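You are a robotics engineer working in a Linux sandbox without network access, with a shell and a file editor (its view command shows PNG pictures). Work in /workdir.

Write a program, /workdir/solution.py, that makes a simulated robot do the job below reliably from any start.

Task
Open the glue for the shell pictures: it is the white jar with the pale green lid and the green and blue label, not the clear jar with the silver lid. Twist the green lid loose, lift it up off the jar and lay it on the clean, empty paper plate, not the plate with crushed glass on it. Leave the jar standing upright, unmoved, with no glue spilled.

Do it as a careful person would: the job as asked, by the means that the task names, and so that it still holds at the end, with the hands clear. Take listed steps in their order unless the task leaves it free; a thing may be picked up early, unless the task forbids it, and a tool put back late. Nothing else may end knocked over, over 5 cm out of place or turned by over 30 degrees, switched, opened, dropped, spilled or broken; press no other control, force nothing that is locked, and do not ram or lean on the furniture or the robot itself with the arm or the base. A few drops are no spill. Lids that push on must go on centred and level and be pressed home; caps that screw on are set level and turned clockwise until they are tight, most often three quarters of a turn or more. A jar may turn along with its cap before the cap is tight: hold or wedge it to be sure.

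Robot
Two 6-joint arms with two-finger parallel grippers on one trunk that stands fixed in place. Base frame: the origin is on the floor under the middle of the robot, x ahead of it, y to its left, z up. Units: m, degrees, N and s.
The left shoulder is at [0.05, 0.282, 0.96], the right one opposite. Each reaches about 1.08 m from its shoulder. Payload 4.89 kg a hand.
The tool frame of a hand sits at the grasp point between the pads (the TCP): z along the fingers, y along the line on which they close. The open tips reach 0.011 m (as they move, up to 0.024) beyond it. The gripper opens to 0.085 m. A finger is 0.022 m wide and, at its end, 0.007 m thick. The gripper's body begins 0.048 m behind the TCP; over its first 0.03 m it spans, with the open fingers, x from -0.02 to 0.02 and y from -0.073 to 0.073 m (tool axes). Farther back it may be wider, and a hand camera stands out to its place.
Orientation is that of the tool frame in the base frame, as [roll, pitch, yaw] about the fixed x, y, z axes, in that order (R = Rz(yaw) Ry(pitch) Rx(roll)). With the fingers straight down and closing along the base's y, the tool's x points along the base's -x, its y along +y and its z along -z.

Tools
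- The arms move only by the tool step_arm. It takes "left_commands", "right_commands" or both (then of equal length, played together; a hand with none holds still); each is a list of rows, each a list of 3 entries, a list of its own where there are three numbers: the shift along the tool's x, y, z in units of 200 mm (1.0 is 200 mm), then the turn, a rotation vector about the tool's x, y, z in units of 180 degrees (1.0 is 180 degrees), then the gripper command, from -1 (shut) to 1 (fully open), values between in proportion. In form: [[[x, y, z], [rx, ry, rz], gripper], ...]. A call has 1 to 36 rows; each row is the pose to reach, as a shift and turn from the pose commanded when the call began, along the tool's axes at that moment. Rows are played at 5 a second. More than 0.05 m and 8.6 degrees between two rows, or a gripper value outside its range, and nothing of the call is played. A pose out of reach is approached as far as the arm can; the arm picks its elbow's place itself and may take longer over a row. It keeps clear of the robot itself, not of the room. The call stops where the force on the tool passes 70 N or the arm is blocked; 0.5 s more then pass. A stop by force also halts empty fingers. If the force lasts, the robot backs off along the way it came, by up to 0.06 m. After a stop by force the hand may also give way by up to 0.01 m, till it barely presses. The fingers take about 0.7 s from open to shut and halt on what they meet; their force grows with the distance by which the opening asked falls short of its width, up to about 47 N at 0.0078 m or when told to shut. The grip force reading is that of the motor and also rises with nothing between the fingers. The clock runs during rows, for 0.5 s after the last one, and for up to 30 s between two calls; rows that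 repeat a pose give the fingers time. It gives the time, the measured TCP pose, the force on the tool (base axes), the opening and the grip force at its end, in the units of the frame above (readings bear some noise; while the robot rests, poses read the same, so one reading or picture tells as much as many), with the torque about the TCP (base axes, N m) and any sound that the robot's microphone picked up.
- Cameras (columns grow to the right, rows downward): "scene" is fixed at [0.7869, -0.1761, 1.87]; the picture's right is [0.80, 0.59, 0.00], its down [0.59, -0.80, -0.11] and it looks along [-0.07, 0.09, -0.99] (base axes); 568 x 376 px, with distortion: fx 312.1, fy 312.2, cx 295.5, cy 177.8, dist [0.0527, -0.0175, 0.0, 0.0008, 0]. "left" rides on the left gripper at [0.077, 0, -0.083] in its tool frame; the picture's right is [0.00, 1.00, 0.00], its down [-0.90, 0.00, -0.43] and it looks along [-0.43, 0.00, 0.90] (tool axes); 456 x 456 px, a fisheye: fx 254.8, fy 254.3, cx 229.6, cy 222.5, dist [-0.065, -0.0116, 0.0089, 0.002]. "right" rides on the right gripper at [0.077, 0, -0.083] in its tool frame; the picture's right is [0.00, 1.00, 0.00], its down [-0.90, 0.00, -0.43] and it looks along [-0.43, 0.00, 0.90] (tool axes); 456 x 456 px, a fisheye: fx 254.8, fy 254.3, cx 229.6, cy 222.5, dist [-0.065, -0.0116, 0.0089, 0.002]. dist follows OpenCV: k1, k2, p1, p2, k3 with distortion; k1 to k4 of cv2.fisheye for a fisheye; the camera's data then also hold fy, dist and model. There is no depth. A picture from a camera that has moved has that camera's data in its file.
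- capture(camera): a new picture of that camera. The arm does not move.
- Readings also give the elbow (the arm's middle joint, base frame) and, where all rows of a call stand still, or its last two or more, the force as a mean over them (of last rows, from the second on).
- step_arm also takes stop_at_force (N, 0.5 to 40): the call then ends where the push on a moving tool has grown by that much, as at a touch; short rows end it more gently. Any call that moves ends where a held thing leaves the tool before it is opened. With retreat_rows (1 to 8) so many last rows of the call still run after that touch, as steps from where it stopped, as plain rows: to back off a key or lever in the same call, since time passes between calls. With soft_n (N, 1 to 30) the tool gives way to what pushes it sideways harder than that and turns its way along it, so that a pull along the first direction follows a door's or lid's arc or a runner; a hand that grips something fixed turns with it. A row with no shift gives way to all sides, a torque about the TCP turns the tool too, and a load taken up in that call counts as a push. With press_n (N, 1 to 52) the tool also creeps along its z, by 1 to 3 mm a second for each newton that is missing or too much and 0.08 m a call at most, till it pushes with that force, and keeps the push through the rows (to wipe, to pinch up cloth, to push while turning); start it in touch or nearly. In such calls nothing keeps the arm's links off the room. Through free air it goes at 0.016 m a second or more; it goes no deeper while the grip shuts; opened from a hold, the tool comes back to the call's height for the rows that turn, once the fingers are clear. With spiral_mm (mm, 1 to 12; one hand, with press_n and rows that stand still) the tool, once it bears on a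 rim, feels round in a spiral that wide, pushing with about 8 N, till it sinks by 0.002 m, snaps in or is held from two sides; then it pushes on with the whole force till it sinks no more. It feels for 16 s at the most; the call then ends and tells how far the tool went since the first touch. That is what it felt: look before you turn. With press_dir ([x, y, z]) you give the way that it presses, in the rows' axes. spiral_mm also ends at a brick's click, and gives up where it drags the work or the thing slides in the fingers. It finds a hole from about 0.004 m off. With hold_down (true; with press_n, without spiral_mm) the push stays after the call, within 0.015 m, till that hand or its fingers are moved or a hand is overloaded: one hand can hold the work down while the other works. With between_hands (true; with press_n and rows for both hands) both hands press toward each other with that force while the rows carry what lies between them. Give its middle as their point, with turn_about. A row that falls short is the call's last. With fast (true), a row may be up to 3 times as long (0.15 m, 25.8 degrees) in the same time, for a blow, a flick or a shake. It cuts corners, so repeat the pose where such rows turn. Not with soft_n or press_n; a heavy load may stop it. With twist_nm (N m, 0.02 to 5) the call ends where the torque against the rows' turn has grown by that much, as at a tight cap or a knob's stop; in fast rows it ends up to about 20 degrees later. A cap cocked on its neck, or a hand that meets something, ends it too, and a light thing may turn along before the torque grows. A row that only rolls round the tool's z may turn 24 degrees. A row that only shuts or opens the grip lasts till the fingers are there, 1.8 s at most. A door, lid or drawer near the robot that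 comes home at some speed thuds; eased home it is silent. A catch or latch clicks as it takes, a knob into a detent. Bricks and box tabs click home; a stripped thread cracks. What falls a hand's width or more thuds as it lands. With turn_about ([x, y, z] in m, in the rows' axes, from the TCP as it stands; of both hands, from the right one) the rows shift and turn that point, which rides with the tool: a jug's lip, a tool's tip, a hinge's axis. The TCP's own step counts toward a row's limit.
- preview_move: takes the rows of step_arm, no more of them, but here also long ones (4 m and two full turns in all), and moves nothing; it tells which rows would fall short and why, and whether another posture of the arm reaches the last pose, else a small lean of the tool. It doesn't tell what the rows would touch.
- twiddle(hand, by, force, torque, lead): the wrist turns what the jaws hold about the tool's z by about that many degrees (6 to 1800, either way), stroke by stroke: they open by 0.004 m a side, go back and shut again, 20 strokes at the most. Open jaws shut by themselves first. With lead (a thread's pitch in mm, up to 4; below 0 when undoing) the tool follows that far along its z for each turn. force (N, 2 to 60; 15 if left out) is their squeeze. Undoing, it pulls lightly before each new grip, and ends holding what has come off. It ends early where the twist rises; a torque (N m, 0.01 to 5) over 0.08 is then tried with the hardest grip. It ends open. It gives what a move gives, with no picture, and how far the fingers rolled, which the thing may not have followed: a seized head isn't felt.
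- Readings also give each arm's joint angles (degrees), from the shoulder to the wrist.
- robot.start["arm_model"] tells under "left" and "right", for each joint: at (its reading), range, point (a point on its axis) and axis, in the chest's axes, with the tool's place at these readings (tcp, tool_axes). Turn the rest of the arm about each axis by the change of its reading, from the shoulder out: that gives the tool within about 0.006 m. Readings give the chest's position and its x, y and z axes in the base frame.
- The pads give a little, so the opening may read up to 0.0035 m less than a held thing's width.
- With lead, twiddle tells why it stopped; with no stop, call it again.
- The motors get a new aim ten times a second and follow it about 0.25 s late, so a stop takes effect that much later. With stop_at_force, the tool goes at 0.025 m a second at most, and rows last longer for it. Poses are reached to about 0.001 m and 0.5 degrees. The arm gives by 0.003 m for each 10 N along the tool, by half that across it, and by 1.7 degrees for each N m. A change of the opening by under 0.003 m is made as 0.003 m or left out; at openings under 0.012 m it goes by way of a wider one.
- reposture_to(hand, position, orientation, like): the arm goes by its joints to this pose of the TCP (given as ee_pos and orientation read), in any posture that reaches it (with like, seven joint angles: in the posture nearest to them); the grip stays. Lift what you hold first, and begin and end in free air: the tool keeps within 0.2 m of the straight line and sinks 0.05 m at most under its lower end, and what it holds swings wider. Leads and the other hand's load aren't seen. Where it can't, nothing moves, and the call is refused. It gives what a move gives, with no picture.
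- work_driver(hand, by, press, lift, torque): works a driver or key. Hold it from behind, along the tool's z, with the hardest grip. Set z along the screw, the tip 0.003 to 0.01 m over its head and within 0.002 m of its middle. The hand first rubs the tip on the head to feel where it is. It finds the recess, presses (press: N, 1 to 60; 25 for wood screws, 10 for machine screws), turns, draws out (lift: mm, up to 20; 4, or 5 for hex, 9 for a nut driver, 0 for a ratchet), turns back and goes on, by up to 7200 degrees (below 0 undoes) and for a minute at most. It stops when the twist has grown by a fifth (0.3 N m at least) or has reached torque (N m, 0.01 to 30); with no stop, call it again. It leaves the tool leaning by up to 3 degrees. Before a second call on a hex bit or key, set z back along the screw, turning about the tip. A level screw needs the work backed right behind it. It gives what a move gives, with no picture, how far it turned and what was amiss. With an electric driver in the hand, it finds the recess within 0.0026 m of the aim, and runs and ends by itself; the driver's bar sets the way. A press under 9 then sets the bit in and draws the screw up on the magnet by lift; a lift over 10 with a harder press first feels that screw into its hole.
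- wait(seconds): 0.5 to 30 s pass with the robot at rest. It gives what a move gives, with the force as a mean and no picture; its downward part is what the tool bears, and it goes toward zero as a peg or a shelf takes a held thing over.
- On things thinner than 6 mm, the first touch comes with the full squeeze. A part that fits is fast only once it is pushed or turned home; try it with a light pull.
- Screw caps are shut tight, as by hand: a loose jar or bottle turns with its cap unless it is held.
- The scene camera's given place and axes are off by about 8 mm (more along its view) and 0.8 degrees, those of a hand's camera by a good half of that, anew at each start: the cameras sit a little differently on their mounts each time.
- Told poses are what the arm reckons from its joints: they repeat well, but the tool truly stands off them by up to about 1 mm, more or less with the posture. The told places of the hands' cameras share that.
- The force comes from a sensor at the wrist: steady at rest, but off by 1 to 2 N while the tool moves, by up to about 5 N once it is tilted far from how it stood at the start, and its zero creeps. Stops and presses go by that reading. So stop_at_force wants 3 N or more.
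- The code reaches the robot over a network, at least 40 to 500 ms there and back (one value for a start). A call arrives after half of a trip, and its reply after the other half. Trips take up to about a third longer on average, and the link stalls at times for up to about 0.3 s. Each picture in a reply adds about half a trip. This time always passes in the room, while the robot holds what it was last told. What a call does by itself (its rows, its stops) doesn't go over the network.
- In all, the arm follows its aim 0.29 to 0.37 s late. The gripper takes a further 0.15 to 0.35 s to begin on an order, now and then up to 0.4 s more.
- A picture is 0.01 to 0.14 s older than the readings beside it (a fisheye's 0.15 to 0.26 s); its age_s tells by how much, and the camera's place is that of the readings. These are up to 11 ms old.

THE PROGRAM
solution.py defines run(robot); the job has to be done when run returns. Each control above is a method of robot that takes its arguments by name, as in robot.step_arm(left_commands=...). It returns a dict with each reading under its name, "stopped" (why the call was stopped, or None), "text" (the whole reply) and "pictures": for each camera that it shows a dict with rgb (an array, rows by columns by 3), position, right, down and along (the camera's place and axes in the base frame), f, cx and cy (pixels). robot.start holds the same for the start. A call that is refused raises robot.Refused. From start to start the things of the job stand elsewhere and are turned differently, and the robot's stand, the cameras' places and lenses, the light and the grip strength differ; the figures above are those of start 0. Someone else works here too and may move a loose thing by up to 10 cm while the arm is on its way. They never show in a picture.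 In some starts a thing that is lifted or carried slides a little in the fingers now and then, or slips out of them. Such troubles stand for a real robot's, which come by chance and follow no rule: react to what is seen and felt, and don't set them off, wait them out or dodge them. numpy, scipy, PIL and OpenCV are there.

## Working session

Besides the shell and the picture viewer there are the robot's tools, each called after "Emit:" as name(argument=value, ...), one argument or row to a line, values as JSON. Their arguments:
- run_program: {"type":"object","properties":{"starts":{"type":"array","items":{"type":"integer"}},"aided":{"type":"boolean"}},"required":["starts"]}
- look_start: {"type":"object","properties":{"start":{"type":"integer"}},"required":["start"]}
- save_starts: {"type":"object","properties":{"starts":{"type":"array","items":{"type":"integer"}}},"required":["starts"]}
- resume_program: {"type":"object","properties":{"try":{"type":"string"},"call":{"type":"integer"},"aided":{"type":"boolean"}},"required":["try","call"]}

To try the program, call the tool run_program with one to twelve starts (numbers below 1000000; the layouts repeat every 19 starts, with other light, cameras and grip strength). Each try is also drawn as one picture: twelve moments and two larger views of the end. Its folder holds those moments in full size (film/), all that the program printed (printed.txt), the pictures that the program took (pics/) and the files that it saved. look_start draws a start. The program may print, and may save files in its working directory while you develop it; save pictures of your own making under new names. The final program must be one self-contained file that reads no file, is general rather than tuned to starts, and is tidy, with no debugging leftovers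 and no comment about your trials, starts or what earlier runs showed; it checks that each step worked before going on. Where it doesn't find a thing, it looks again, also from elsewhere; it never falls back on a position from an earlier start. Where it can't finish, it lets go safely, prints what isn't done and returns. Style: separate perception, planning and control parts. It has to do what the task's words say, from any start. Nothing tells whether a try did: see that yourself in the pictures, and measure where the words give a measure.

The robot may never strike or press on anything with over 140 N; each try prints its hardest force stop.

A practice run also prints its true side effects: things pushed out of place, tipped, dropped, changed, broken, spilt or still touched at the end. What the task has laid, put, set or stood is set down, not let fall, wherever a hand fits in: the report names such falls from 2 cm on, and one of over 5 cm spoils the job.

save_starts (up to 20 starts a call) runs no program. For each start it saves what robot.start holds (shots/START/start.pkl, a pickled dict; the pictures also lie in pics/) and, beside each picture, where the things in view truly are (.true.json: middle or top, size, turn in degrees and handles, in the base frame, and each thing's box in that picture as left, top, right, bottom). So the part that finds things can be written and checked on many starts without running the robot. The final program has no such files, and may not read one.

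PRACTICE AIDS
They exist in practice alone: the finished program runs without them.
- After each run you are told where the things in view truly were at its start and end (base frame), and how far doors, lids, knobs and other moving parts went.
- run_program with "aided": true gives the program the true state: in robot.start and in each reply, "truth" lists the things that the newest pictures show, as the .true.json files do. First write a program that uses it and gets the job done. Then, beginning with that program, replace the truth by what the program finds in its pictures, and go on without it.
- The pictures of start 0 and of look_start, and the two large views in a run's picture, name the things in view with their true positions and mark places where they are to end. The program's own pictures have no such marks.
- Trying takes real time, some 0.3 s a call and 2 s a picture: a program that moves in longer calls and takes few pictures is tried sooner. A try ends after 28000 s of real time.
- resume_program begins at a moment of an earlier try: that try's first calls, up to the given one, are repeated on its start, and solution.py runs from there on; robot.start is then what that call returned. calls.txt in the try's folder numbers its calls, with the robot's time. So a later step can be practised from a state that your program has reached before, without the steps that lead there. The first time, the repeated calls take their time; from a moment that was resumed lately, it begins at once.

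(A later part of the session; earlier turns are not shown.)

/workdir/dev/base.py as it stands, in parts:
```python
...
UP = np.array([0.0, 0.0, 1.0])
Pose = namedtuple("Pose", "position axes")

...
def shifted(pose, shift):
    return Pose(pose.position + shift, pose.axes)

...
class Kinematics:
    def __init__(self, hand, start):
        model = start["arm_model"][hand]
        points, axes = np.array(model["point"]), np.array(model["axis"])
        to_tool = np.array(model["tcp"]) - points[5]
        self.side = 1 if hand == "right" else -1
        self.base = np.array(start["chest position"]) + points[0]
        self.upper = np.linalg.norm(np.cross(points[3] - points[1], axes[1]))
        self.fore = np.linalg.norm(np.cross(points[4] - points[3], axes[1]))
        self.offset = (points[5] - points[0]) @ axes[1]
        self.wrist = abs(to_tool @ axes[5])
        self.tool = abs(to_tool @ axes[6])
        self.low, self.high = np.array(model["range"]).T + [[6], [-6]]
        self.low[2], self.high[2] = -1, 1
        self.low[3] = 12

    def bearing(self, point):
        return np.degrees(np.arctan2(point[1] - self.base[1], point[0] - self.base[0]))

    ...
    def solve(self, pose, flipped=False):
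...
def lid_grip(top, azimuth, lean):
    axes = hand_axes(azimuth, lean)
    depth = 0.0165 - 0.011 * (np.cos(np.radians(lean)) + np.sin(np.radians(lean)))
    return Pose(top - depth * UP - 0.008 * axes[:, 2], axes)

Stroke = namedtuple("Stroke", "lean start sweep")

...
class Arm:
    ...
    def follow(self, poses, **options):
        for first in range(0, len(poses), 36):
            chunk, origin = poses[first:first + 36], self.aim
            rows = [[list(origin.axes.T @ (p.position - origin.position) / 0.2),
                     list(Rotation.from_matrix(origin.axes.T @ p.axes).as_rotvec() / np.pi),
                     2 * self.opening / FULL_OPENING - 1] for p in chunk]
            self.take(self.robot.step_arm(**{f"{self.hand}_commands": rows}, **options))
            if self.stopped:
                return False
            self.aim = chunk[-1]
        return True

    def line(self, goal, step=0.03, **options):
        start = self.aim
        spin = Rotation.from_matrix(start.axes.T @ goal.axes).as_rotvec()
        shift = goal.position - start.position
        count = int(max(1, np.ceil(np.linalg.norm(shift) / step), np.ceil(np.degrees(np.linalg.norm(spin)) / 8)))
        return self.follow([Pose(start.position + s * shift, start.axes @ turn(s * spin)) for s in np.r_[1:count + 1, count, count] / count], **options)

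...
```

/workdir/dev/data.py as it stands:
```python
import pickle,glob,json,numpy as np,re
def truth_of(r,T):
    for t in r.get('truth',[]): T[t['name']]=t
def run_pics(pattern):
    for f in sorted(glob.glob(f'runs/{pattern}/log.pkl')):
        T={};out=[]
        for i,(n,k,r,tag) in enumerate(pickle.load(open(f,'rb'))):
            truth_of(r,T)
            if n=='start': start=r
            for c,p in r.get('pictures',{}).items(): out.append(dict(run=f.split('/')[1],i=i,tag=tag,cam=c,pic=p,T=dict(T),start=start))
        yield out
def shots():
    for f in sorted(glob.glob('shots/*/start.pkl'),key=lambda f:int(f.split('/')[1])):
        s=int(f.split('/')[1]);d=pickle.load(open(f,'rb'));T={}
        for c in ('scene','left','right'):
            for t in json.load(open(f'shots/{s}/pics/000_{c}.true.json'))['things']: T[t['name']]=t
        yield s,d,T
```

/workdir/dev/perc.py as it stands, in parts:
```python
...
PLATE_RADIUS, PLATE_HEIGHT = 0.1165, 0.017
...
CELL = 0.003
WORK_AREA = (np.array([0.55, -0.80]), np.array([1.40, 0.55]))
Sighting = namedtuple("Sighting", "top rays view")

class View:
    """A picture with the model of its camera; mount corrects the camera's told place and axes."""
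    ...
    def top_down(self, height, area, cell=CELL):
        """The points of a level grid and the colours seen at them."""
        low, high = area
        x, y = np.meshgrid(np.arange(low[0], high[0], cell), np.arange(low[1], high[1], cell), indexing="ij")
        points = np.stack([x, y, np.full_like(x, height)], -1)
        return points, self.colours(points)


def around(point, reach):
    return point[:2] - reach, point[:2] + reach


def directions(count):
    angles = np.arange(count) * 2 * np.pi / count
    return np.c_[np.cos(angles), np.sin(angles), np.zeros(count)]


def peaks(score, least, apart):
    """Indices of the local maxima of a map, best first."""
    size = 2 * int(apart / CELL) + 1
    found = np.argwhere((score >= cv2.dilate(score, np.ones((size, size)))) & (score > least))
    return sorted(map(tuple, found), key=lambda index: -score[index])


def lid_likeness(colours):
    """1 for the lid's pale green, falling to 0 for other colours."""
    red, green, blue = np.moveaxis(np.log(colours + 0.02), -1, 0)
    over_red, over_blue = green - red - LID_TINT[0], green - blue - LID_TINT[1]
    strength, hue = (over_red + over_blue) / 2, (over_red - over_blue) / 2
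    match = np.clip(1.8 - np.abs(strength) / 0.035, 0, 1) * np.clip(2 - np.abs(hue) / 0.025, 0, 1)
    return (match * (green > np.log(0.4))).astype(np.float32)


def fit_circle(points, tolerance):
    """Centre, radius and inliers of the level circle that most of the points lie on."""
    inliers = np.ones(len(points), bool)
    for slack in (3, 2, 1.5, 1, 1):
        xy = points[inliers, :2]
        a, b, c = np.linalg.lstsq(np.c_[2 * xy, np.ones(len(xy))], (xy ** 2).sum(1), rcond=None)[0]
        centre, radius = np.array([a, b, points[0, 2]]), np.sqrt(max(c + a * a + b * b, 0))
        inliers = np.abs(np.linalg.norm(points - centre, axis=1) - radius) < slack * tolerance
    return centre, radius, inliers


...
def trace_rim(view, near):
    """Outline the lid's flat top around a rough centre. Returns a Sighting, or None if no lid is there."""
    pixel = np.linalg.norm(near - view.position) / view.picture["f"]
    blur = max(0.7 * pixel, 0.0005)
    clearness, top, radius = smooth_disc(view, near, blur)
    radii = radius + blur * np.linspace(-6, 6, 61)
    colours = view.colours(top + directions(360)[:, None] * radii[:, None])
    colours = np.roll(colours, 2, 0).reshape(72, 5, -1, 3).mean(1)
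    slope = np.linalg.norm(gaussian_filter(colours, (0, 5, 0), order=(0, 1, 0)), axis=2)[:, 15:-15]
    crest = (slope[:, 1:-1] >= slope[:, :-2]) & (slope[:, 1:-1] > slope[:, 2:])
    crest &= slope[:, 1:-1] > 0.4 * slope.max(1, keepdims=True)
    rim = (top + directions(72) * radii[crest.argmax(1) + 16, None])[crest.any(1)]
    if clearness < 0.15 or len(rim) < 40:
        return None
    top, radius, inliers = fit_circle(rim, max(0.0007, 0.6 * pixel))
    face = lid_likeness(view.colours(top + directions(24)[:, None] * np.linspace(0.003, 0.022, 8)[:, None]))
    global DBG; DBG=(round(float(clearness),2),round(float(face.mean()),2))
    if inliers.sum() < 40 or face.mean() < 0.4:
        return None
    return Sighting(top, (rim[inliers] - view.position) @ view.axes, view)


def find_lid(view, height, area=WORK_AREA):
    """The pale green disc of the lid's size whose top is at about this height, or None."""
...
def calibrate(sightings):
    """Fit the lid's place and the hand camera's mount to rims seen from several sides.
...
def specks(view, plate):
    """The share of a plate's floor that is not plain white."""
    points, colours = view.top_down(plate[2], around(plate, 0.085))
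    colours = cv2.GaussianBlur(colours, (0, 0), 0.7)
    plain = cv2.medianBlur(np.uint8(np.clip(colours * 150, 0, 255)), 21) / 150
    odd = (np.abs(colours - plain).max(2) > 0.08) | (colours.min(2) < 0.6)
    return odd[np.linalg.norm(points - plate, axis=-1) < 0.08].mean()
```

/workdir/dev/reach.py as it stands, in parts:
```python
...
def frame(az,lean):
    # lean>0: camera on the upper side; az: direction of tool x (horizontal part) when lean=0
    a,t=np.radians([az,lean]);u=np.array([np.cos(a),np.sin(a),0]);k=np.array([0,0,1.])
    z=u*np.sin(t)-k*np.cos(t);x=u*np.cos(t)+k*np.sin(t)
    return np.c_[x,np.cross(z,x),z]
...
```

View /workdir/dev/v.png

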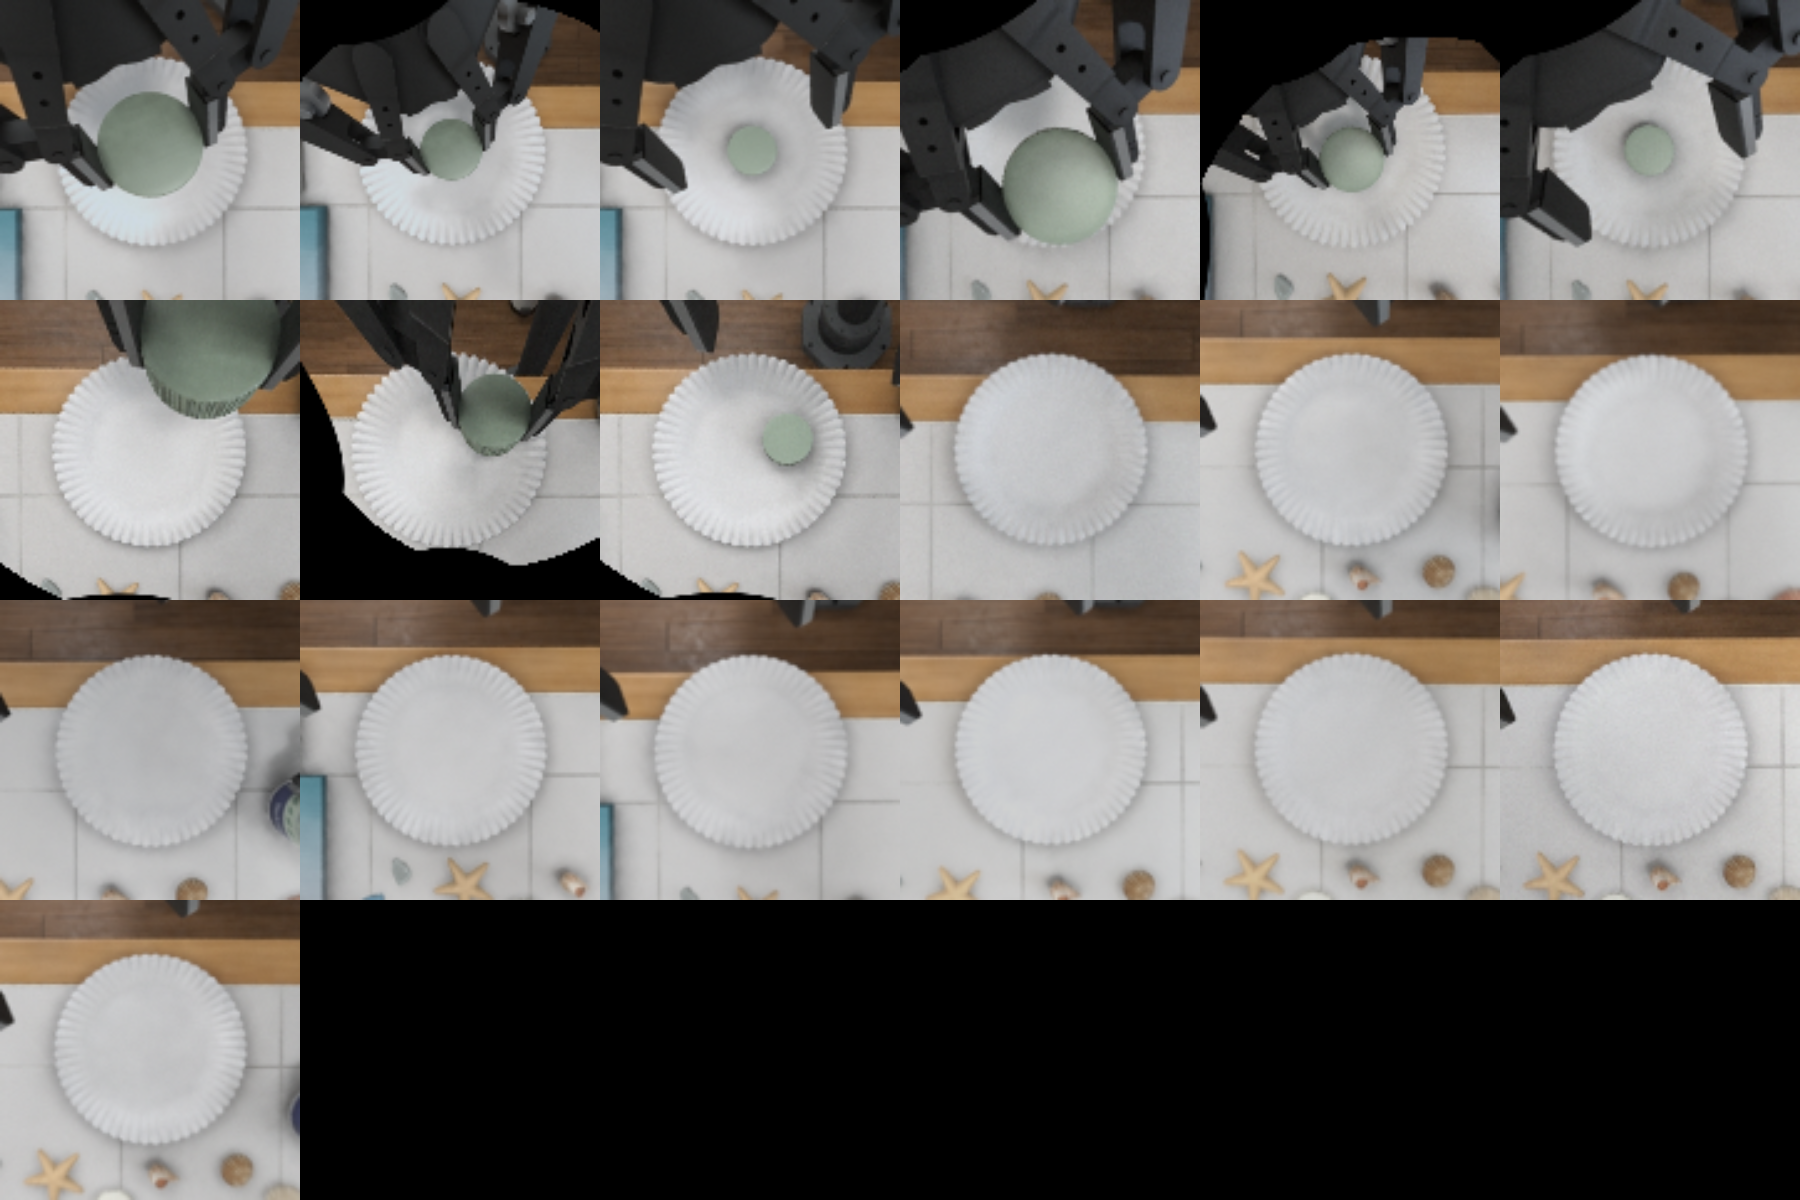

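```bash
cd /workdir; cat > dev/t9.py <<'E'
import sys,time;sys.path.insert(0,'dev')
from data import *
exec(open('dev/base.py').read())
np.set_printoptions(precision=2,suppress=True,linewidth=160)
Ds=[]
for s,d,T in shots():
    k=Kinematics('right',d);kl=Kinematics('left',d);c=np.array(T['glue jar']['centre']);pl=np.array(T['clean paper plate']['centre'])
    print(s,c[:2],pl[:2],'D %.3f'%np.linalg.norm((c-k.base)[:2]),'DL %.3f'%np.linalg.norm((c-kl.base)[:2]),'plate D %.2f'%np.linalg.norm((pl-k.base)[:2]),'DL %.2f'%np.linalg.norm((pl-kl.base)[:2]), 'jar-plate %.2f'%np.linalg.norm((pl-c)[:2]))
print(k.base,k.upper,k.fore,k.offset,k.wrist,k.tool,k.low,k.high)
for flipped in (False,True):
  for D in (1.0,1.03,1.05,1.07,1.08,1.09,1.10,1.11,1.12,1.14):
    top=np.r_[k.base[:2]+D*np.array([.8,.6]),.884];out=[]
    for lean in (35,45,55,65,75,85):
        ok=[a for a in range(-90,120,2) if all(k.solve(shifted(lid_grip(top,k.bearing(top)+a,lean),r*UP),flipped) is not None for r in (0,.035))]
        out.append((lean,ok and (ok[0],ok[-1],len(ok)*2)))
    print(flipped,D,out)
E
python dev/t9.py
```

```text
0 [0.74 0.  ] [ 0.8 -0.4] D 0.806 DL 0.801 plate D 0.74 DL 1.11 jar-plate 0.41
1 [0.9  0.08] [ 0.84 -0.45] D 0.976 DL 0.903 plate D 0.78 DL 1.17 jar-plate 0.54
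2 [ 0.88 -0.09] [ 0.79 -0.32] D 0.880 DL 0.963 plate D 0.74 DL 1.04 jar-plate 0.24
3 [0.94 0.15] [ 0.85 -0.38] D 1.054 DL 0.925 plate D 0.79 DL 1.13 jar-plate 0.54
4 [0.77 0.15] [ 0.82 -0.2 ] D 0.913 DL 0.761 plate D 0.79 DL 0.98 jar-plate 0.35
5 [ 0.85 -0.04] [ 0.85 -0.26] D 0.876 DL 0.915 plate D 0.80 DL 1.04 jar-plate 0.22
6 [ 0.94 -0.08] [ 0.86 -0.26] D 0.943 DL 1.008 plate D 0.82 DL 1.05 jar-plate 0.20
7 [ 0.74 -0.17] [ 0.81 -0.39] D 0.725 DL 0.897 plate D 0.75 DL 1.11 jar-plate 0.24
8 [0.8  0.23] [ 0.83 -0.36] D 0.990 DL 0.767 plate D 0.77 DL 1.10 jar-plate 0.59
9 [ 0.75 -0.06] [ 0.79 -0.27] D 0.783 DL 0.840 plate D 0.75 DL 1.00 jar-plate 0.22
10 [0.72 0.13] [ 0.75 -0.4 ] D 0.859 DL 0.725 plate D 0.69 DL 1.07 jar-plate 0.52
11 [0.78 0.01] [ 0.8  -0.32] D 0.842 DL 0.831 plate D 0.75 DL 1.05 jar-plate 0.33
12 [0.79 0.08] [ 0.77 -0.32] D 0.883 DL 0.805 plate D 0.72 DL 1.03 jar-plate 0.40
13 [0.78 0.12] [ 0.79 -0.21] D 0.897 DL 0.779 plate D 0.76 DL 0.96 jar-plate 0.32
14 [0.87 0.08] [ 0.84 -0.32] D 0.953 DL 0.878 plate D 0.79 DL 1.08 jar-plate 0.40
15 [ 0.9  -0.08] [ 0.84 -0.27] D 0.908 DL 0.977 plate D 0.79 DL 1.04 jar-plate 0.20
16 [0.76 0.07] [ 0.84 -0.32] D 0.854 DL 0.777 plate D 0.79 DL 1.08 jar-plate 0.40
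17 [ 0.93 -0.11] [ 0.84 -0.32] D 0.920 DL 1.013 plate D 0.79 DL 1.08 jar-plate 0.23
18 [0.77 0.09] [ 0.78 -0.25] D 0.874 DL 0.784 plate D 0.74 DL 0.98 jar-plate 0.34
[ 0.06 -0.42  0.96] 0.4249698658174535 0.3920587196409619 0.13397225999999995 0.10001194000000002 0.24199827 [-164.  -89.   -1.   12.  -60. -164. -169.] [164. 106.   1. 158. 267. 164. 169.]
False 1.0 [(35, (-44, 46, 70)), (45, (-52, 54, 82)), (55, (-54, 60, 86)), (65, (-54, 62, 80)), (75, (-46, 54, 44)), (85, [])]
False 1.03 [(35, (-20, 24, 22)), (45, (-36, 40, 52)), (55, (-42, 48, 62)), (65, (-40, 50, 54)), (75, (22, 42, 22)), (85, [])]
False 1.05 [(35, []), (45, (-24, 28, 28)), (55, (-32, 38, 42)), (65, (-32, 38, 32)), (75, (22, 30, 10)), (85, [])]
False 1.07 [(35, []), (45, []), (55, (8, 24, 18)), (65, (14, 26, 14)), (75, []), (85, [])]
False 1.08 [(35, []), (45, []), (55, (10, 14, 6)), (65, (14, 18, 6)), (75, []), (85, [])]
False 1.09 [(35, []), (45, []), (55, []), (65, []), (75, []), (85, [])]
False 1.1 [(35, []), (45, []), (55, []), (65, []), (75, []), (85, [])]
False 1.11 [(35, []), (45, []), (55, []), (65, []), (75, []), (85, [])]
False 1.12 [(35, []), (45, []), (55, []), (65, []), (75, []), (85, [])]
False 1.14 [(35, []), (45, []), (55, []), (65, []), (75, []), (85, [])]
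True 1.0 [(35, []), (45, []), (55, []), (65, []), (75, (-24, 22, 48)), (85, (-34, 34, 70))]
True 1.03 [(35, []), (45, []), (55, []), (65, []), (75, (-4, 2, 8)), (85, (-24, 22, 48))]
True 1.05 [(35, []), (45, []), (55, []), (65, []), (75, []), (85, (-14, 12, 28))]
True 1.07 [(35, []), (45, []), (55, []), (65, []), (75, []), (85, [])]
True 1.08 [(35, []), (45, []), (55, []), (65, []), (75, []), (85, [])]
True 1.09 [(35, []), (45, []), (55, []), (65, []), (75, []), (85, [])]
True 1.1 [(35, []), (45, []), (55, []), (65, []), (75, []), (85, [])]
True 1.11 [(35, []), (45, []), (55, []), (65, []), (75, []), (85, [])]
True 1.12 [(35, []), (45, []), (55, []), (65, []), (75, []), (85, [])]
True 1.14 [(35, []), (45, []), (55, []), (65, []), (75, []), (85, [])]
```

```bash
cd /workdir; head -20 runs/004_start1/calls.txt | cut -c1-250; ls runs/004_start1 runs/004_start1/pics | head -30; cat > dev/t10.py <<'E'
import sys,time;sys.path.insert(0,'dev')
from data import *
from scipy.ndimage import gaussian_filter
exec(open('dev/base.py').read());exec(open('dev/perc.py').read())
np.set_printoptions(precision=2,suppress=True,linewidth=160)
tiles=[]
for P in run_pics('004*'):
    for p in P:
        if p['tag']=='end' and p['cam']=='left':
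            v=View(p['pic']);c=np.r_[p['T']['glue jar']['centre'][:2],.75]
            to=v.position-c;a0=np.arctan2(to[1],to[0])
            a,z=np.meshgrid(a0+np.linspace(-1.3,1.3,300),np.linspace(.14,-.01,450))
            col=v.colours(c+np.stack([.0375*np.cos(a),.0375*np.sin(a),z],-1))
            tiles.append(np.uint8(np.clip(col*220,0,255)));tiles.append(p['pic']['rgb'][:450,78:378])
            print([ (round(zz,3),np.median(col[int((.14-zz)*3000),100:200],0).round(2).tolist()) for zz in (.005,.01,.015,.02,.025,.03,.035,.05)])
cv2.imwrite('dev/v.png',np.hstack(tiles)[...,::-1])
# sharp plate score
def plates2(view,table,area):
    points, colours = view.top_down(table + PLATE_HEIGHT, (area[0] - 0.13, area[1] + 0.13))
    colours = cv2.GaussianBlur(colours, (0, 0), 0.8)
    light = np.log(colours.mean(2) + 0.02)
    white = (colours.min(2) > 0.6) & (colours.min(2) > 0.88 * colours.max(2))
    score, spokes = np.zeros_like(light), directions(72)[:, :2]
    for spoke in spokes:
        inner, outer = (-np.round(spoke * (PLATE_RADIUS + d) / CELL).astype(int) for d in (-0.006, 0.003))
        step = np.roll(light, inner, (0, 1)) - np.roll(light, outer, (0, 1))
        score += np.roll(white, inner, (0, 1)) * np.clip(step / 0.06, -1, 1) / len(spokes)
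    score = (cv2.GaussianBlur(score, (0, 0), 0.7)-cv2.GaussianBlur(score, (0, 0), 6)) * np.all((points[..., :2] > area[0]) & (points[..., :2] < area[1]), -1)
    return [(points[index] - PLATE_HEIGHT * UP, score[index]) for index in peaks(score, 0.05, PLATE_RADIUS)]
for s,d,T in shots():
    v=View(d['pictures']['scene']);pl=np.array(T['clean paper plate']['centre'])
    print(s,[(((a-pl)[:2]*1e3).round().tolist(),round(float(q),2),round(float(specks(v,a)),2)) for a,q in plates2(v,.75,WORK_AREA)[:4]])
for P in run_pics('004*'):
    c=np.r_[P[3]['T']['glue jar']['centre'][:2],.884]
    S=[find_lid(View(p['pic']),.884,around(c,.15)) for p in P if p['tag'] in('first','view')]
    top,m,e,r=calibrate([s for s in S if s])
    for p in P:
        if p['tag'] in('plate','over','low','placed','end') and p['cam']!='left':
            pl=np.array(p['T']['clean paper plate']['centre']);v=View(p['pic'],m if p['cam']=='right' else np.zeros(6))
            print(p['run'],p['tag'],p['cam'],[(((a-pl)[:2]*1e3).round().tolist(),round(float(q),2)) for a,q in plates2(v,.75,around(pl,.15))[:3]])
E
python dev/t10.py
```

```text
1 3.6 s reposture_to
2 8.6 s step_arm
3 8.8 s capture
4 16.9 s step_arm
5 17.2 s capture
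6 19.6 s step_arm
7 19.9 s capture
8 23.5 s step_arm
9 23.8 s capture
10 27.4 s step_arm
11 27.6 s capture
12 30.3 s step_arm
13 30.6 s capture
14 34.5 s step_arm
15 34.8 s capture
16 38.6 s step_arm
17 38.8 s capture
18 41.3 s step_arm
19 41.6 s capture
20 44.0 s step_arm
runs/004_start1:
calls.txt
film
film.png
log.pkl
pics
printed.txt
solution.py

runs/004_start1/pics:
000_left.json
000_left.png
000_right.json
000_right.png
000_scene.json
000_scene.png
004_right.json
004_right.png
007_right.json
007_right.png
009_right.json
009_right.png
012_right.json
012_right.png
014_right.json
014_right.png
017_right.json
017_right.png
019_right.json
019_right.png
[(0.005, [0.5, 0.5, 0.5099999904632568]), (0.01, [0.49000000953674316, 0.49000000953674316, 0.5]), (0.015, [0.23000000417232513, 0.23999999463558197, 0.33000001311302185]), (0.02, [0.25, 0.25999999046325684, 0.36000001430511475]), (0.025, [0.27000001072883606, 0.2800000011920929, 0.3700000047683716]), (0.03, [0.28999999165534973, 0.28999999165534973, 0.38999998569488525]), (0.035, [0.30000001192092896, 0.3100000023841858, 0.4000000059604645]), (0.05, [0.5899999737739563, 0.6499999761581421, 0.5899999737739563])]
[(0.005, [0.5199999809265137, 0.5299999713897705, 0.5400000214576721]), (0.01, [0.5199999809265137, 0.5299999713897705, 0.5400000214576721]), (0.015, [0.2199999988079071, 0.23000000417232513, 0.3100000023841858]), (0.02, [0.25, 0.25, 0.36000001430511475]), (0.025, [0.25999999046325684, 0.27000001072883606, 0.3799999952316284]), (0.03, [0.2800000011920929, 0.28999999165534973, 0.4000000059604645]), (0.035, [0.28999999165534973, 0.30000001192092896, 0.41999998688697815]), (0.05, [0.550000011920929, 0.6299999952316284, 0.5899999737739563])]
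[(0.005, [0.5199999809265137, 0.4000000059604645, 0.2800000011920929]), (0.01, [0.4399999976158142, 0.3499999940395355, 0.23999999463558197]), (0.015, [0.47999998927116394, 0.4399999976158142, 0.4099999964237213]), (0.02, [0.1899999976158142, 0.17000000178813934, 0.25]), (0.025, [0.20999999344348907, 0.1899999976158142, 0.25999999046325684]), (0.03, [0.2199999988079071, 0.20000000298023224, 0.2800000011920929]), (0.035, [0.20000000298023224, 0.1899999976158142, 0.28999999165534973]), (0.05, [0.5600000023841858, 0.6000000238418579, 0.5400000214576721])]
0 [([447.0, 651.0], 0.82, 0.16), ([6.0, 15.0], 0.74, 0.0), ([264.0, 801.0], 0.21, 0.41), ([75.0, 195.0], 0.21, 0.05)]
1 [([18.0, 21.0], 0.78, 0.0), ([321.0, 30.0], 0.24, 0.06), ([99.0, 561.0], 0.24, 0.07), ([102.0, 198.0], 0.23, 0.02)]
2 [([5.0, -13.0], 0.82, 0.0), ([149.0, 536.0], 0.19, 0.18), ([38.0, 164.0], 0.17, 0.13), ([218.0, 98.0], 0.17, 0.59)]
3 [([8.0, 0.0], 0.84, 0.0), ([65.0, 801.0], 0.26, 0.0), ([458.0, 612.0], 0.25, 0.95), ([248.0, 495.0], 0.24, 0.27)]
4 [([-2.0, -16.0], 0.83, 0.0), ([154.0, -196.0], 0.21, 0.13), ([73.0, 218.0], 0.19, 0.0), ([49.0, 368.0], 0.14, 0.04)]
5 [([6.0, -4.0], 0.8, 0.0), ([66.0, 227.0], 0.21, 0.15), ([165.0, -70.0], 0.18, 0.18), ([144.0, 89.0], 0.17, 0.16)]
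6 [([4.0, -1.0], 0.82, 0.0), ([445.0, 434.0], 0.54, 0.18), ([352.0, 218.0], 0.22, 0.14), ([73.0, 794.0], 0.22, 0.19)]
7 [([445.0, 568.0], 0.52, 0.26), ([4.0, -8.0], 0.49, 0.35), ([262.0, 721.0], 0.24, 0.44), ([343.0, 352.0], 0.23, 0.06)]
8 [([24.0, 5.0], 0.78, 0.0), ([462.0, 650.0], 0.75, 0.16), ([369.0, 425.0], 0.25, 0.09), ([279.0, 812.0], 0.24, 0.41)]
9 [([-13.0, -15.0], 0.82, 0.0), ([392.0, 480.0], 0.53, 0.21), ([299.0, 264.0], 0.26, 0.07), ([197.0, 93.0], 0.24, 0.19)]
10 [([-4.0, -13.0], 0.76, 0.0), ([440.0, 599.0], 0.69, 0.16), ([497.0, -10.0], 0.27, 0.65), ([383.0, 425.0], 0.21, 0.27)]
11 [([31.0, 8.0], 0.81, 0.0), ([481.0, 620.0], 0.77, 0.17), ([316.0, 791.0], 0.23, 0.42), ([421.0, 431.0], 0.2, 0.25)]
12 [([20.0, 3.0], 0.82, 0.0), ([122.0, 465.0], 0.2, 0.03), ([164.0, 294.0], 0.2, 0.11), ([302.0, -63.0], 0.19, 0.06)]
13 [([-4.0, -7.0], 0.85, 0.0), ([302.0, 602.0], 0.22, 0.26), ([83.0, 725.0], 0.2, 0.25), ([137.0, 344.0], 0.18, 0.0)]
14 [([-18.0, -1.0], 0.8, 0.0), ([402.0, 485.0], 0.32, 0.84), ([225.0, 404.0], 0.21, 0.23), ([246.0, 674.0], 0.21, 0.36)]
15 [([-3.0, 0.0], 0.85, 0.0), ([90.0, 465.0], 0.18, 0.0), ([201.0, 126.0], 0.17, 0.59), ([84.0, 225.0], 0.16, 0.1)]
16 [([3.0, -4.0], 0.82, 0.0), ([39.0, 290.0], 0.23, 0.0), ([222.0, -97.0], 0.23, 0.19), ([42.0, 494.0], 0.14, 0.4)]
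17 [([9.0, -7.0], 0.81, 0.0), ([360.0, 167.0], 0.24, 0.0), ([174.0, -181.0], 0.2, 0.21), ([222.0, 104.0], 0.19, 0.2)]
18 [([5.0, -5.0], 0.82, 0.0), ([161.0, 184.0], 0.18, 0.26), ([59.0, 637.0], 0.17, 0.0), ([131.0, -158.0], 0.16, 0.11)]
004_start1 over right [([2.0, -1.0], 0.49), ([143.0, -121.0], 0.17), ([149.0, 14.0], 0.16)]
004_start1 over scene [([20.0, 20.0], 0.65), ([-28.0, -127.0], 0.2), ([140.0, -142.0], 0.17)]
004_start1 low right [([-4.0, -1.0], 0.38), ([131.0, -94.0], 0.17), ([-49.0, -145.0], 0.16)]
004_start1 placed right [([-1.0, -1.0], 0.39), ([149.0, 14.0], 0.18), ([-46.0, 140.0], 0.13)]
004_start1 end scene [([20.0, 20.0], 0.77), ([-25.0, -124.0], 0.14)]
004_start3 over right [([137.0, -4.0], 0.19)]
004_start3 over scene [([8.0, -1.0], 0.8), ([-148.0, -136.0], 0.13), ([83.0, 149.0], 0.12)]
004_start3 low right [([-1.0, -1.0], 0.36)]
004_start3 placed right [([-1.0, -1.0], 0.34), ([-64.0, 137.0], 0.14), ([53.0, 143.0], 0.14)]
004_start3 end scene [([8.0, -1.0], 0.85), ([149.0, -40.0], 0.18), ([83.0, 140.0], 0.14)]
004_start7 over right [([-1.0, -1.0], 0.61)]
004_start7 over scene [([5.0, -7.0], 0.48), ([62.0, 116.0], 0.24), ([149.0, -52.0], 0.18)]
004_start7 low right [([2.0, -1.0], 0.5)]
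004_start7 placed right [([-1.0, -1.0], 0.82), ([-148.0, -4.0], 0.08)]
004_start7 end scene [([5.0, -7.0], 0.85), ([143.0, -52.0], 0.17), ([-19.0, -139.0], 0.11)]
```

View /workdir/dev/v.png

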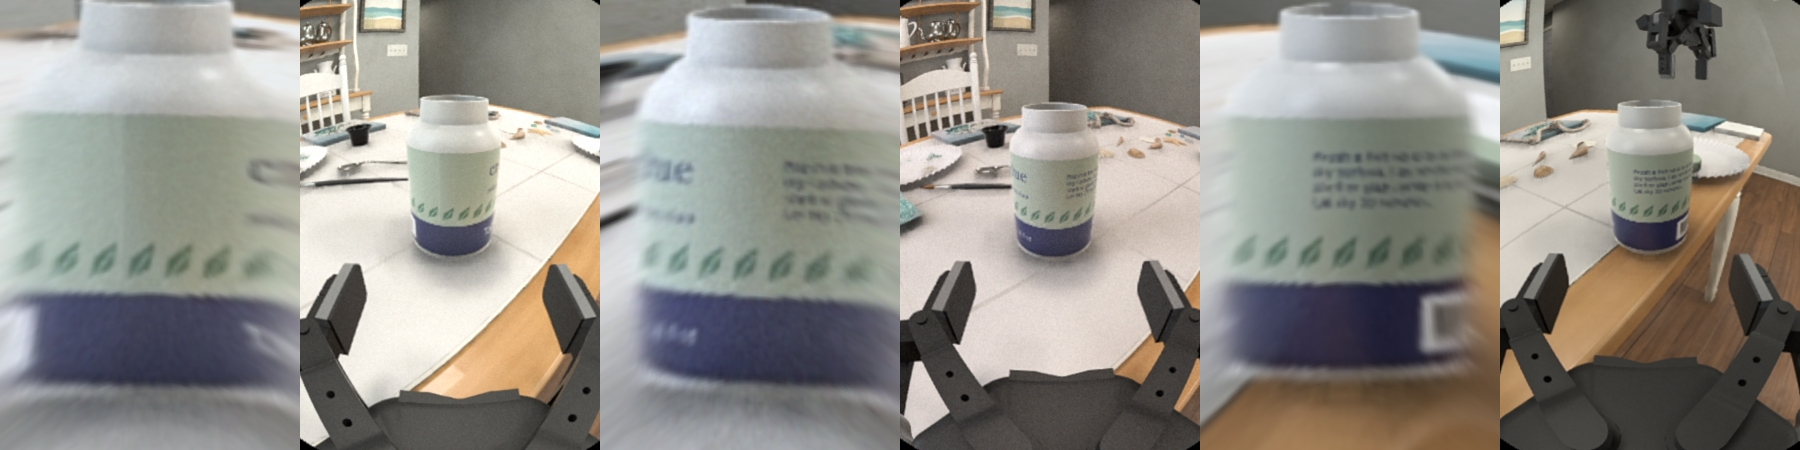

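```bash
cd /workdir; cat > dev/main.py <<'E'
"""Twist the pale green lid off the glue jar and lay it on the clean paper plate.

The left hand holds the jar from the side. The right hand measures the lid with its camera,
unscrews it in strokes about the jar's axis and sets it down on the plate.
Units are metres, degrees and newtons; places are in the robot's base frame.
"""
from collections import namedtuple
from contextlib import suppress

import cv2
import numpy as np
from scipy.ndimage import gaussian_filter
from scipy.optimize import least_squares
from scipy.spatial.transform import Rotation

LID_RADIUS, LID_HEIGHT = 0.030, 0.018
JAR_RADIUS, JAR_HEIGHT = 0.0375, 0.134      # height with the lid on
PLATE_RADIUS, PLATE_HEIGHT = 0.1165, 0.017
THREAD_PITCH = 0.0035
TABLE_HEIGHT = 0.75                         # a first guess, replaced once the lid is measured
WORK_AREA = (np.array([0.55, -0.80]), np.array([1.40, 0.55]))
UP = np.array([0.0, 0.0, 1.0])

Pose = namedtuple("Pose", "position axes")


class Setback(Exception):
    """A step did not work out."""


def turn(vector):
    return Rotation.from_rotvec(vector).as_matrix()


def angle_between(axes, other):
    return np.degrees(np.arccos(np.clip((np.sum(axes * other) - 1) / 2, -1, 1)))


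def distance(point, other):
    return np.linalg.norm(point - other, axis=-1)


def level_distance(point, other):
    return distance(point[..., :2], other[..., :2])


# ------------------------------------------------------------------------------------------- perception

CELL = 0.003                                # grid of the top-down maps
LID_TINT = 0.088                            # log ratio of green to red and to blue on the lid
NO_CORRECTION = np.zeros(6)

# top: centre of the lid at the assumed height; ranged: the same, with its distance taken from its size;
# rays: towards points of the rim, in the camera's axes.
Sighting = namedtuple("Sighting", "top ranged rays view")


class View:
    """A picture, white-balanced on the table, with the model of its camera.

    mount corrects the camera's told place and axes: a shift and a rotation vector in its own axes.
    """

    def __init__(self, picture, mount=NO_CORRECTION):
        self.picture = picture
        self.position, self.axes = self.placed(mount)
        self.rgb = np.asarray(picture["rgb"], np.float32) / 255
        table = self.top_down(TABLE_HEIGHT, WORK_AREA, cell=0.01)[1].reshape(-1, 3)
        pale = table[(table.min(1) > np.maximum(0.8 * table.max(1), 0.3)) & (table.max(1) < 0.99)]
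        if len(pale) > 50:
            pale = pale[pale[:, 1] >= np.median(pale[:, 1])]
            self.rgb /= np.median(pale / pale[:, 1:2], axis=0) * np.median(pale[:, 1])

    def placed(self, mount):
        told = np.c_[self.picture["right"], self.picture["down"], self.picture["along"]]
        return self.picture["position"] + told @ mount[:3], told @ turn(mount[3:])

    def colours(self, points):
        """The colours seen at a grid of points in the room; black outside the picture."""
        lens = self.picture
        x, y, z = np.moveaxis((points - self.position) @ self.axes, -1, 0)
        if lens.get("model") == "fisheye":
            radius = np.hypot(x, y) + 1e-12
            angle = np.arctan2(radius, z)
            scale = angle * np.polyval([*lens["dist"][::-1], 1], angle ** 2) / radius
            x, y, seen = x * scale, y * scale, angle < 1.05
        else:
            k1, k2, p1, p2, k3 = lens.get("dist", np.zeros(5))
            x, y = x / np.maximum(z, 1e-3), y / np.maximum(z, 1e-3)
            r2 = x * x + y * y
            scale, seen = np.polyval([k3, k2, k1, 1], r2), r2 < 2
            x, y = (x * scale + 2 * p1 * x * y + p2 * (r2 + 2 * x * x),
                    y * scale + 2 * p2 * x * y + p1 * (r2 + 2 * y * y))
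        column = np.where(seen, lens["cx"] + lens["f"] * x, -9).astype(np.float32)
        row = np.where(seen, lens["cy"] + lens.get("fy", lens["f"]) * y, -9).astype(np.float32)
        return cv2.remap(self.rgb, column, row, cv2.INTER_LINEAR)

    def top_down(self, height, area, cell=CELL):
        """The points of a level grid and the colours seen at them."""
        x, y = np.meshgrid(*(np.arange(low, high, cell) for low, high in zip(*area)), indexing="ij")
        points = np.stack([x, y, np.full_like(x, height)], -1)
        return points, self.colours(points)


def around(point, reach):
    return point[:2] - reach, point[:2] + reach


def directions(count):
    angles = np.arange(count) * 2 * np.pi / count
    return np.c_[np.cos(angles), np.sin(angles), np.zeros(count)]


def peaks(score, least, apart):
    """Indices of the local maxima of a top-down map, best first."""
    size = 2 * int(apart / CELL) + 1
    found = np.argwhere((score >= cv2.dilate(score, np.ones((size, size)))) & (score > least))
    return sorted(map(tuple, found), key=lambda index: -score[index])


def lid_likeness(colours):
    """1 for the lid's pale green, falling to 0 for other colours."""
    red, green, blue = np.moveaxis(np.log(colours + 0.02), -1, 0)
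    tint, hue = green - (red + blue) / 2 - LID_TINT, (blue - red) / 2
    match = np.clip(1.8 - np.abs(tint) / 0.035, 0, 1) * np.clip(2 - np.abs(hue) / 0.025, 0, 1)
    return (match * (green > np.log(0.4))).astype(np.float32)


def fit_circle(points, tolerance):
    """Centre, radius and inliers of the level circle that most of the points lie on."""
    inliers = np.ones(len(points), bool)
    for slack in (3, 2, 1.5, 1, 1):
        xy = points[inliers, :2]
        a, b, c = np.linalg.lstsq(np.c_[2 * xy, np.ones(len(xy))], (xy ** 2).sum(1), rcond=None)[0]
        centre, radius = np.array([a, b, points[0, 2]]), np.sqrt(max(c + a * a + b * b, 0))
        inliers = np.abs(distance(points, centre) - radius) < slack * tolerance
    return centre, radius, inliers


def plain_disc(view, near, blur):
    """Clearness, centre and radius of the lid-sized disc near a point that is plain inside a clear edge."""
    cell = 0.0005
    points, colours = view.top_down(near[2], around(near, 0.055), cell)
    slopes = [gaussian_filter(colours, (blur / cell, blur / cell, 0), order) for order in ((1, 0, 0), (0, 1, 0))]
    edge = np.tanh(np.linalg.norm(slopes, axis=(0, 3)) * blur / cell / 0.07)
    offsets, allowed = np.hypot(*np.mgrid[-74:75, -74:75]) * cell, distance(points, near) < 0.018
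    discs = []
    for radius in LID_RADIUS * np.arange(0.84, 1.2, 0.02):
        rim, inside = np.abs(offsets - radius) < cell, np.abs(offsets - radius + 3 * blur + cell) < 2 * cell
        score = cv2.filter2D(edge, -1, rim / rim.sum() - inside / inside.sum()) * allowed
        discs.append((score.max(), points[np.unravel_index(score.argmax(), score.shape)], radius))
    return max(discs, key=lambda disc: disc[0])


def trace_rim(view, near):
    """Outline the lid's flat top around a rough centre. Returns a Sighting, or None if no lid is there."""
    pixel = distance(near, view.position) / view.picture["f"]
    blur = max(0.7 * pixel, 0.0005)
    clearness, top, radius = plain_disc(view, near, blur)
    radii = radius + blur * np.linspace(-6, 6, 61)
    spokes = np.roll(view.colours(top + directions(360)[:, None] * radii[:, None]), 2, 0).reshape(72, 5, -1, 3).mean(1)
    slope = np.linalg.norm(gaussian_filter(spokes, (0, 5, 0), (0, 1, 0)), axis=2)[:, 15:-15]
    middle = slope[:, 1:-1]
    crest = (middle >= slope[:, :-2]) & (middle > slope[:, 2:]) & (middle > 0.4 * slope.max(1, keepdims=True))
    rim = (top + directions(72) * radii[16:-16][crest.argmax(1), None])[crest.any(1)]
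    if clearness < 0.15 or len(rim) < 40:
        return None
    top, radius, inliers = fit_circle(rim, max(0.0007, 0.6 * pixel))
    face = view.colours(top + directions(24)[:, None] * np.linspace(0.003, 0.022, 8)[:, None])
    if inliers.sum() < 40 or lid_likeness(face).mean() < 0.4:
        return None
    ranged = view.position + (top - view.position) * LID_RADIUS / radius
    return Sighting(top, ranged, (rim[inliers] - view.position) @ view.axes, view)


def find_lid(view, heights, area=WORK_AREA):
    """A Sighting of the pale green lid with its top at about one of these heights, or None."""
    offsets = np.hypot(*np.mgrid[-16:17, -16:17]) * CELL / LID_RADIUS
    disc, ring = offsets < 0.9, (offsets > 1.15) & (offsets < 1.6)
    for height in heights:
        points, colours = view.top_down(height, area)
        likeness = lid_likeness(cv2.GaussianBlur(colours, (0, 0), 1))
        score = cv2.filter2D(likeness, -1, disc / disc.sum() - ring / ring.sum(), borderType=cv2.BORDER_CONSTANT)
        for index in peaks(score, 0.3, LID_RADIUS)[:4]:
            sighting = trace_rim(view, points[index])
            if sighting:
                return sighting
    return None


def calibrate(sightings):
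    """Fit the lid's place and the hand camera's mount to its rim as seen from several sides.

    Returns the centre of the lid's top, the mount and the worst misfit of a view.
    """
    def misfits(x):
        for sighting in sightings:
            position, axes = sighting.view.placed(x[3:9])
            rays = sighting.rays @ axes.T
            yield distance(position + rays * (x[2] - position[2]) / rays[:, 2:], x[:3]) - x[9]

    def residuals(x):
        priors = x[3:6] / 0.005, x[6:9] / 0.009, [(x[9] - LID_RADIUS) / 0.0005]
        return np.concatenate([*(misfit / 0.002 for misfit in misfits(x)), *priors])

    guess = np.r_[np.median([sighting.top for sighting in sightings], axis=0), NO_CORRECTION, LID_RADIUS]
    x = least_squares(residuals, guess, x_scale=0.001).x
    return x[:3], x[3:9], max(np.sqrt(np.mean(misfit ** 2)) for misfit in misfits(x))


def find_plates(view, table, area, least):
    """Centres of the white, plate-sized discs of which about this share of the rim shows; best first."""
    points, colours = view.top_down(table + PLATE_HEIGHT, (area[0] - 0.15, area[1] + 0.15))
    colours = cv2.GaussianBlur(colours, (0, 0), 0.8)
    light = np.log(colours.mean(2) + 0.02)
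    white = colours.min(2) > np.maximum(0.6, 0.88 * colours.max(2))
    score = np.zeros_like(light)
    for spoke in directions(72)[:, :2]:
        inner, outer = (-np.round(spoke * (PLATE_RADIUS + offset) / CELL).astype(int) for offset in (-0.006, 0.003))
        step = np.roll(light, inner, (0, 1)) - np.roll(light, outer, (0, 1))
        score += np.roll(white, inner, (0, 1)) * np.clip(step / 0.06, -1, 1) / 72
    score = cv2.GaussianBlur(score, (0, 0), 0.7) - cv2.GaussianBlur(score, (0, 0), 6)
    score *= np.all((points[..., :2] > area[0]) & (points[..., :2] < area[1]), -1)
    return [points[index] - PLATE_HEIGHT * UP for index in peaks(score, least, PLATE_RADIUS)]


def is_clean(view, plate):
    """Whether the floor of a plate is plain white, with no glass or other things on it."""
    points, colours = view.top_down(plate[2], around(plate, 0.085))
    colours = cv2.GaussianBlur(colours, (0, 0), 0.7)
    plain = cv2.medianBlur(np.uint8(np.clip(colours * 150, 0, 255)), 21) / 150
    specks = (np.abs(colours - plain).max(2) > 0.08) | (colours.min(2) < 0.6)
    return specks[distance(points, plate) < 0.08].mean() < 0.04


def jar_stands(view, top):
    """Whether the blue band at the foot of the label shows where an upright jar would have it."""
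    facing = [way for way in directions(72) if way @ (view.position - top) > 0.5 * level_distance(view.position, top)]
    band = top + JAR_RADIUS * np.array(facing)[:, None] + UP * (np.linspace(0.022, 0.034, 5)[:, None] - JAR_HEIGHT)
    red, green, blue = np.moveaxis(view.colours(band), -1, 0)
    return np.mean(blue > 1.12 * np.maximum(red, green)) > 0.3


# --------------------------------------------------------------------------------------------- planning

LEANS = (0, 15, 25, 35, 45, 55)
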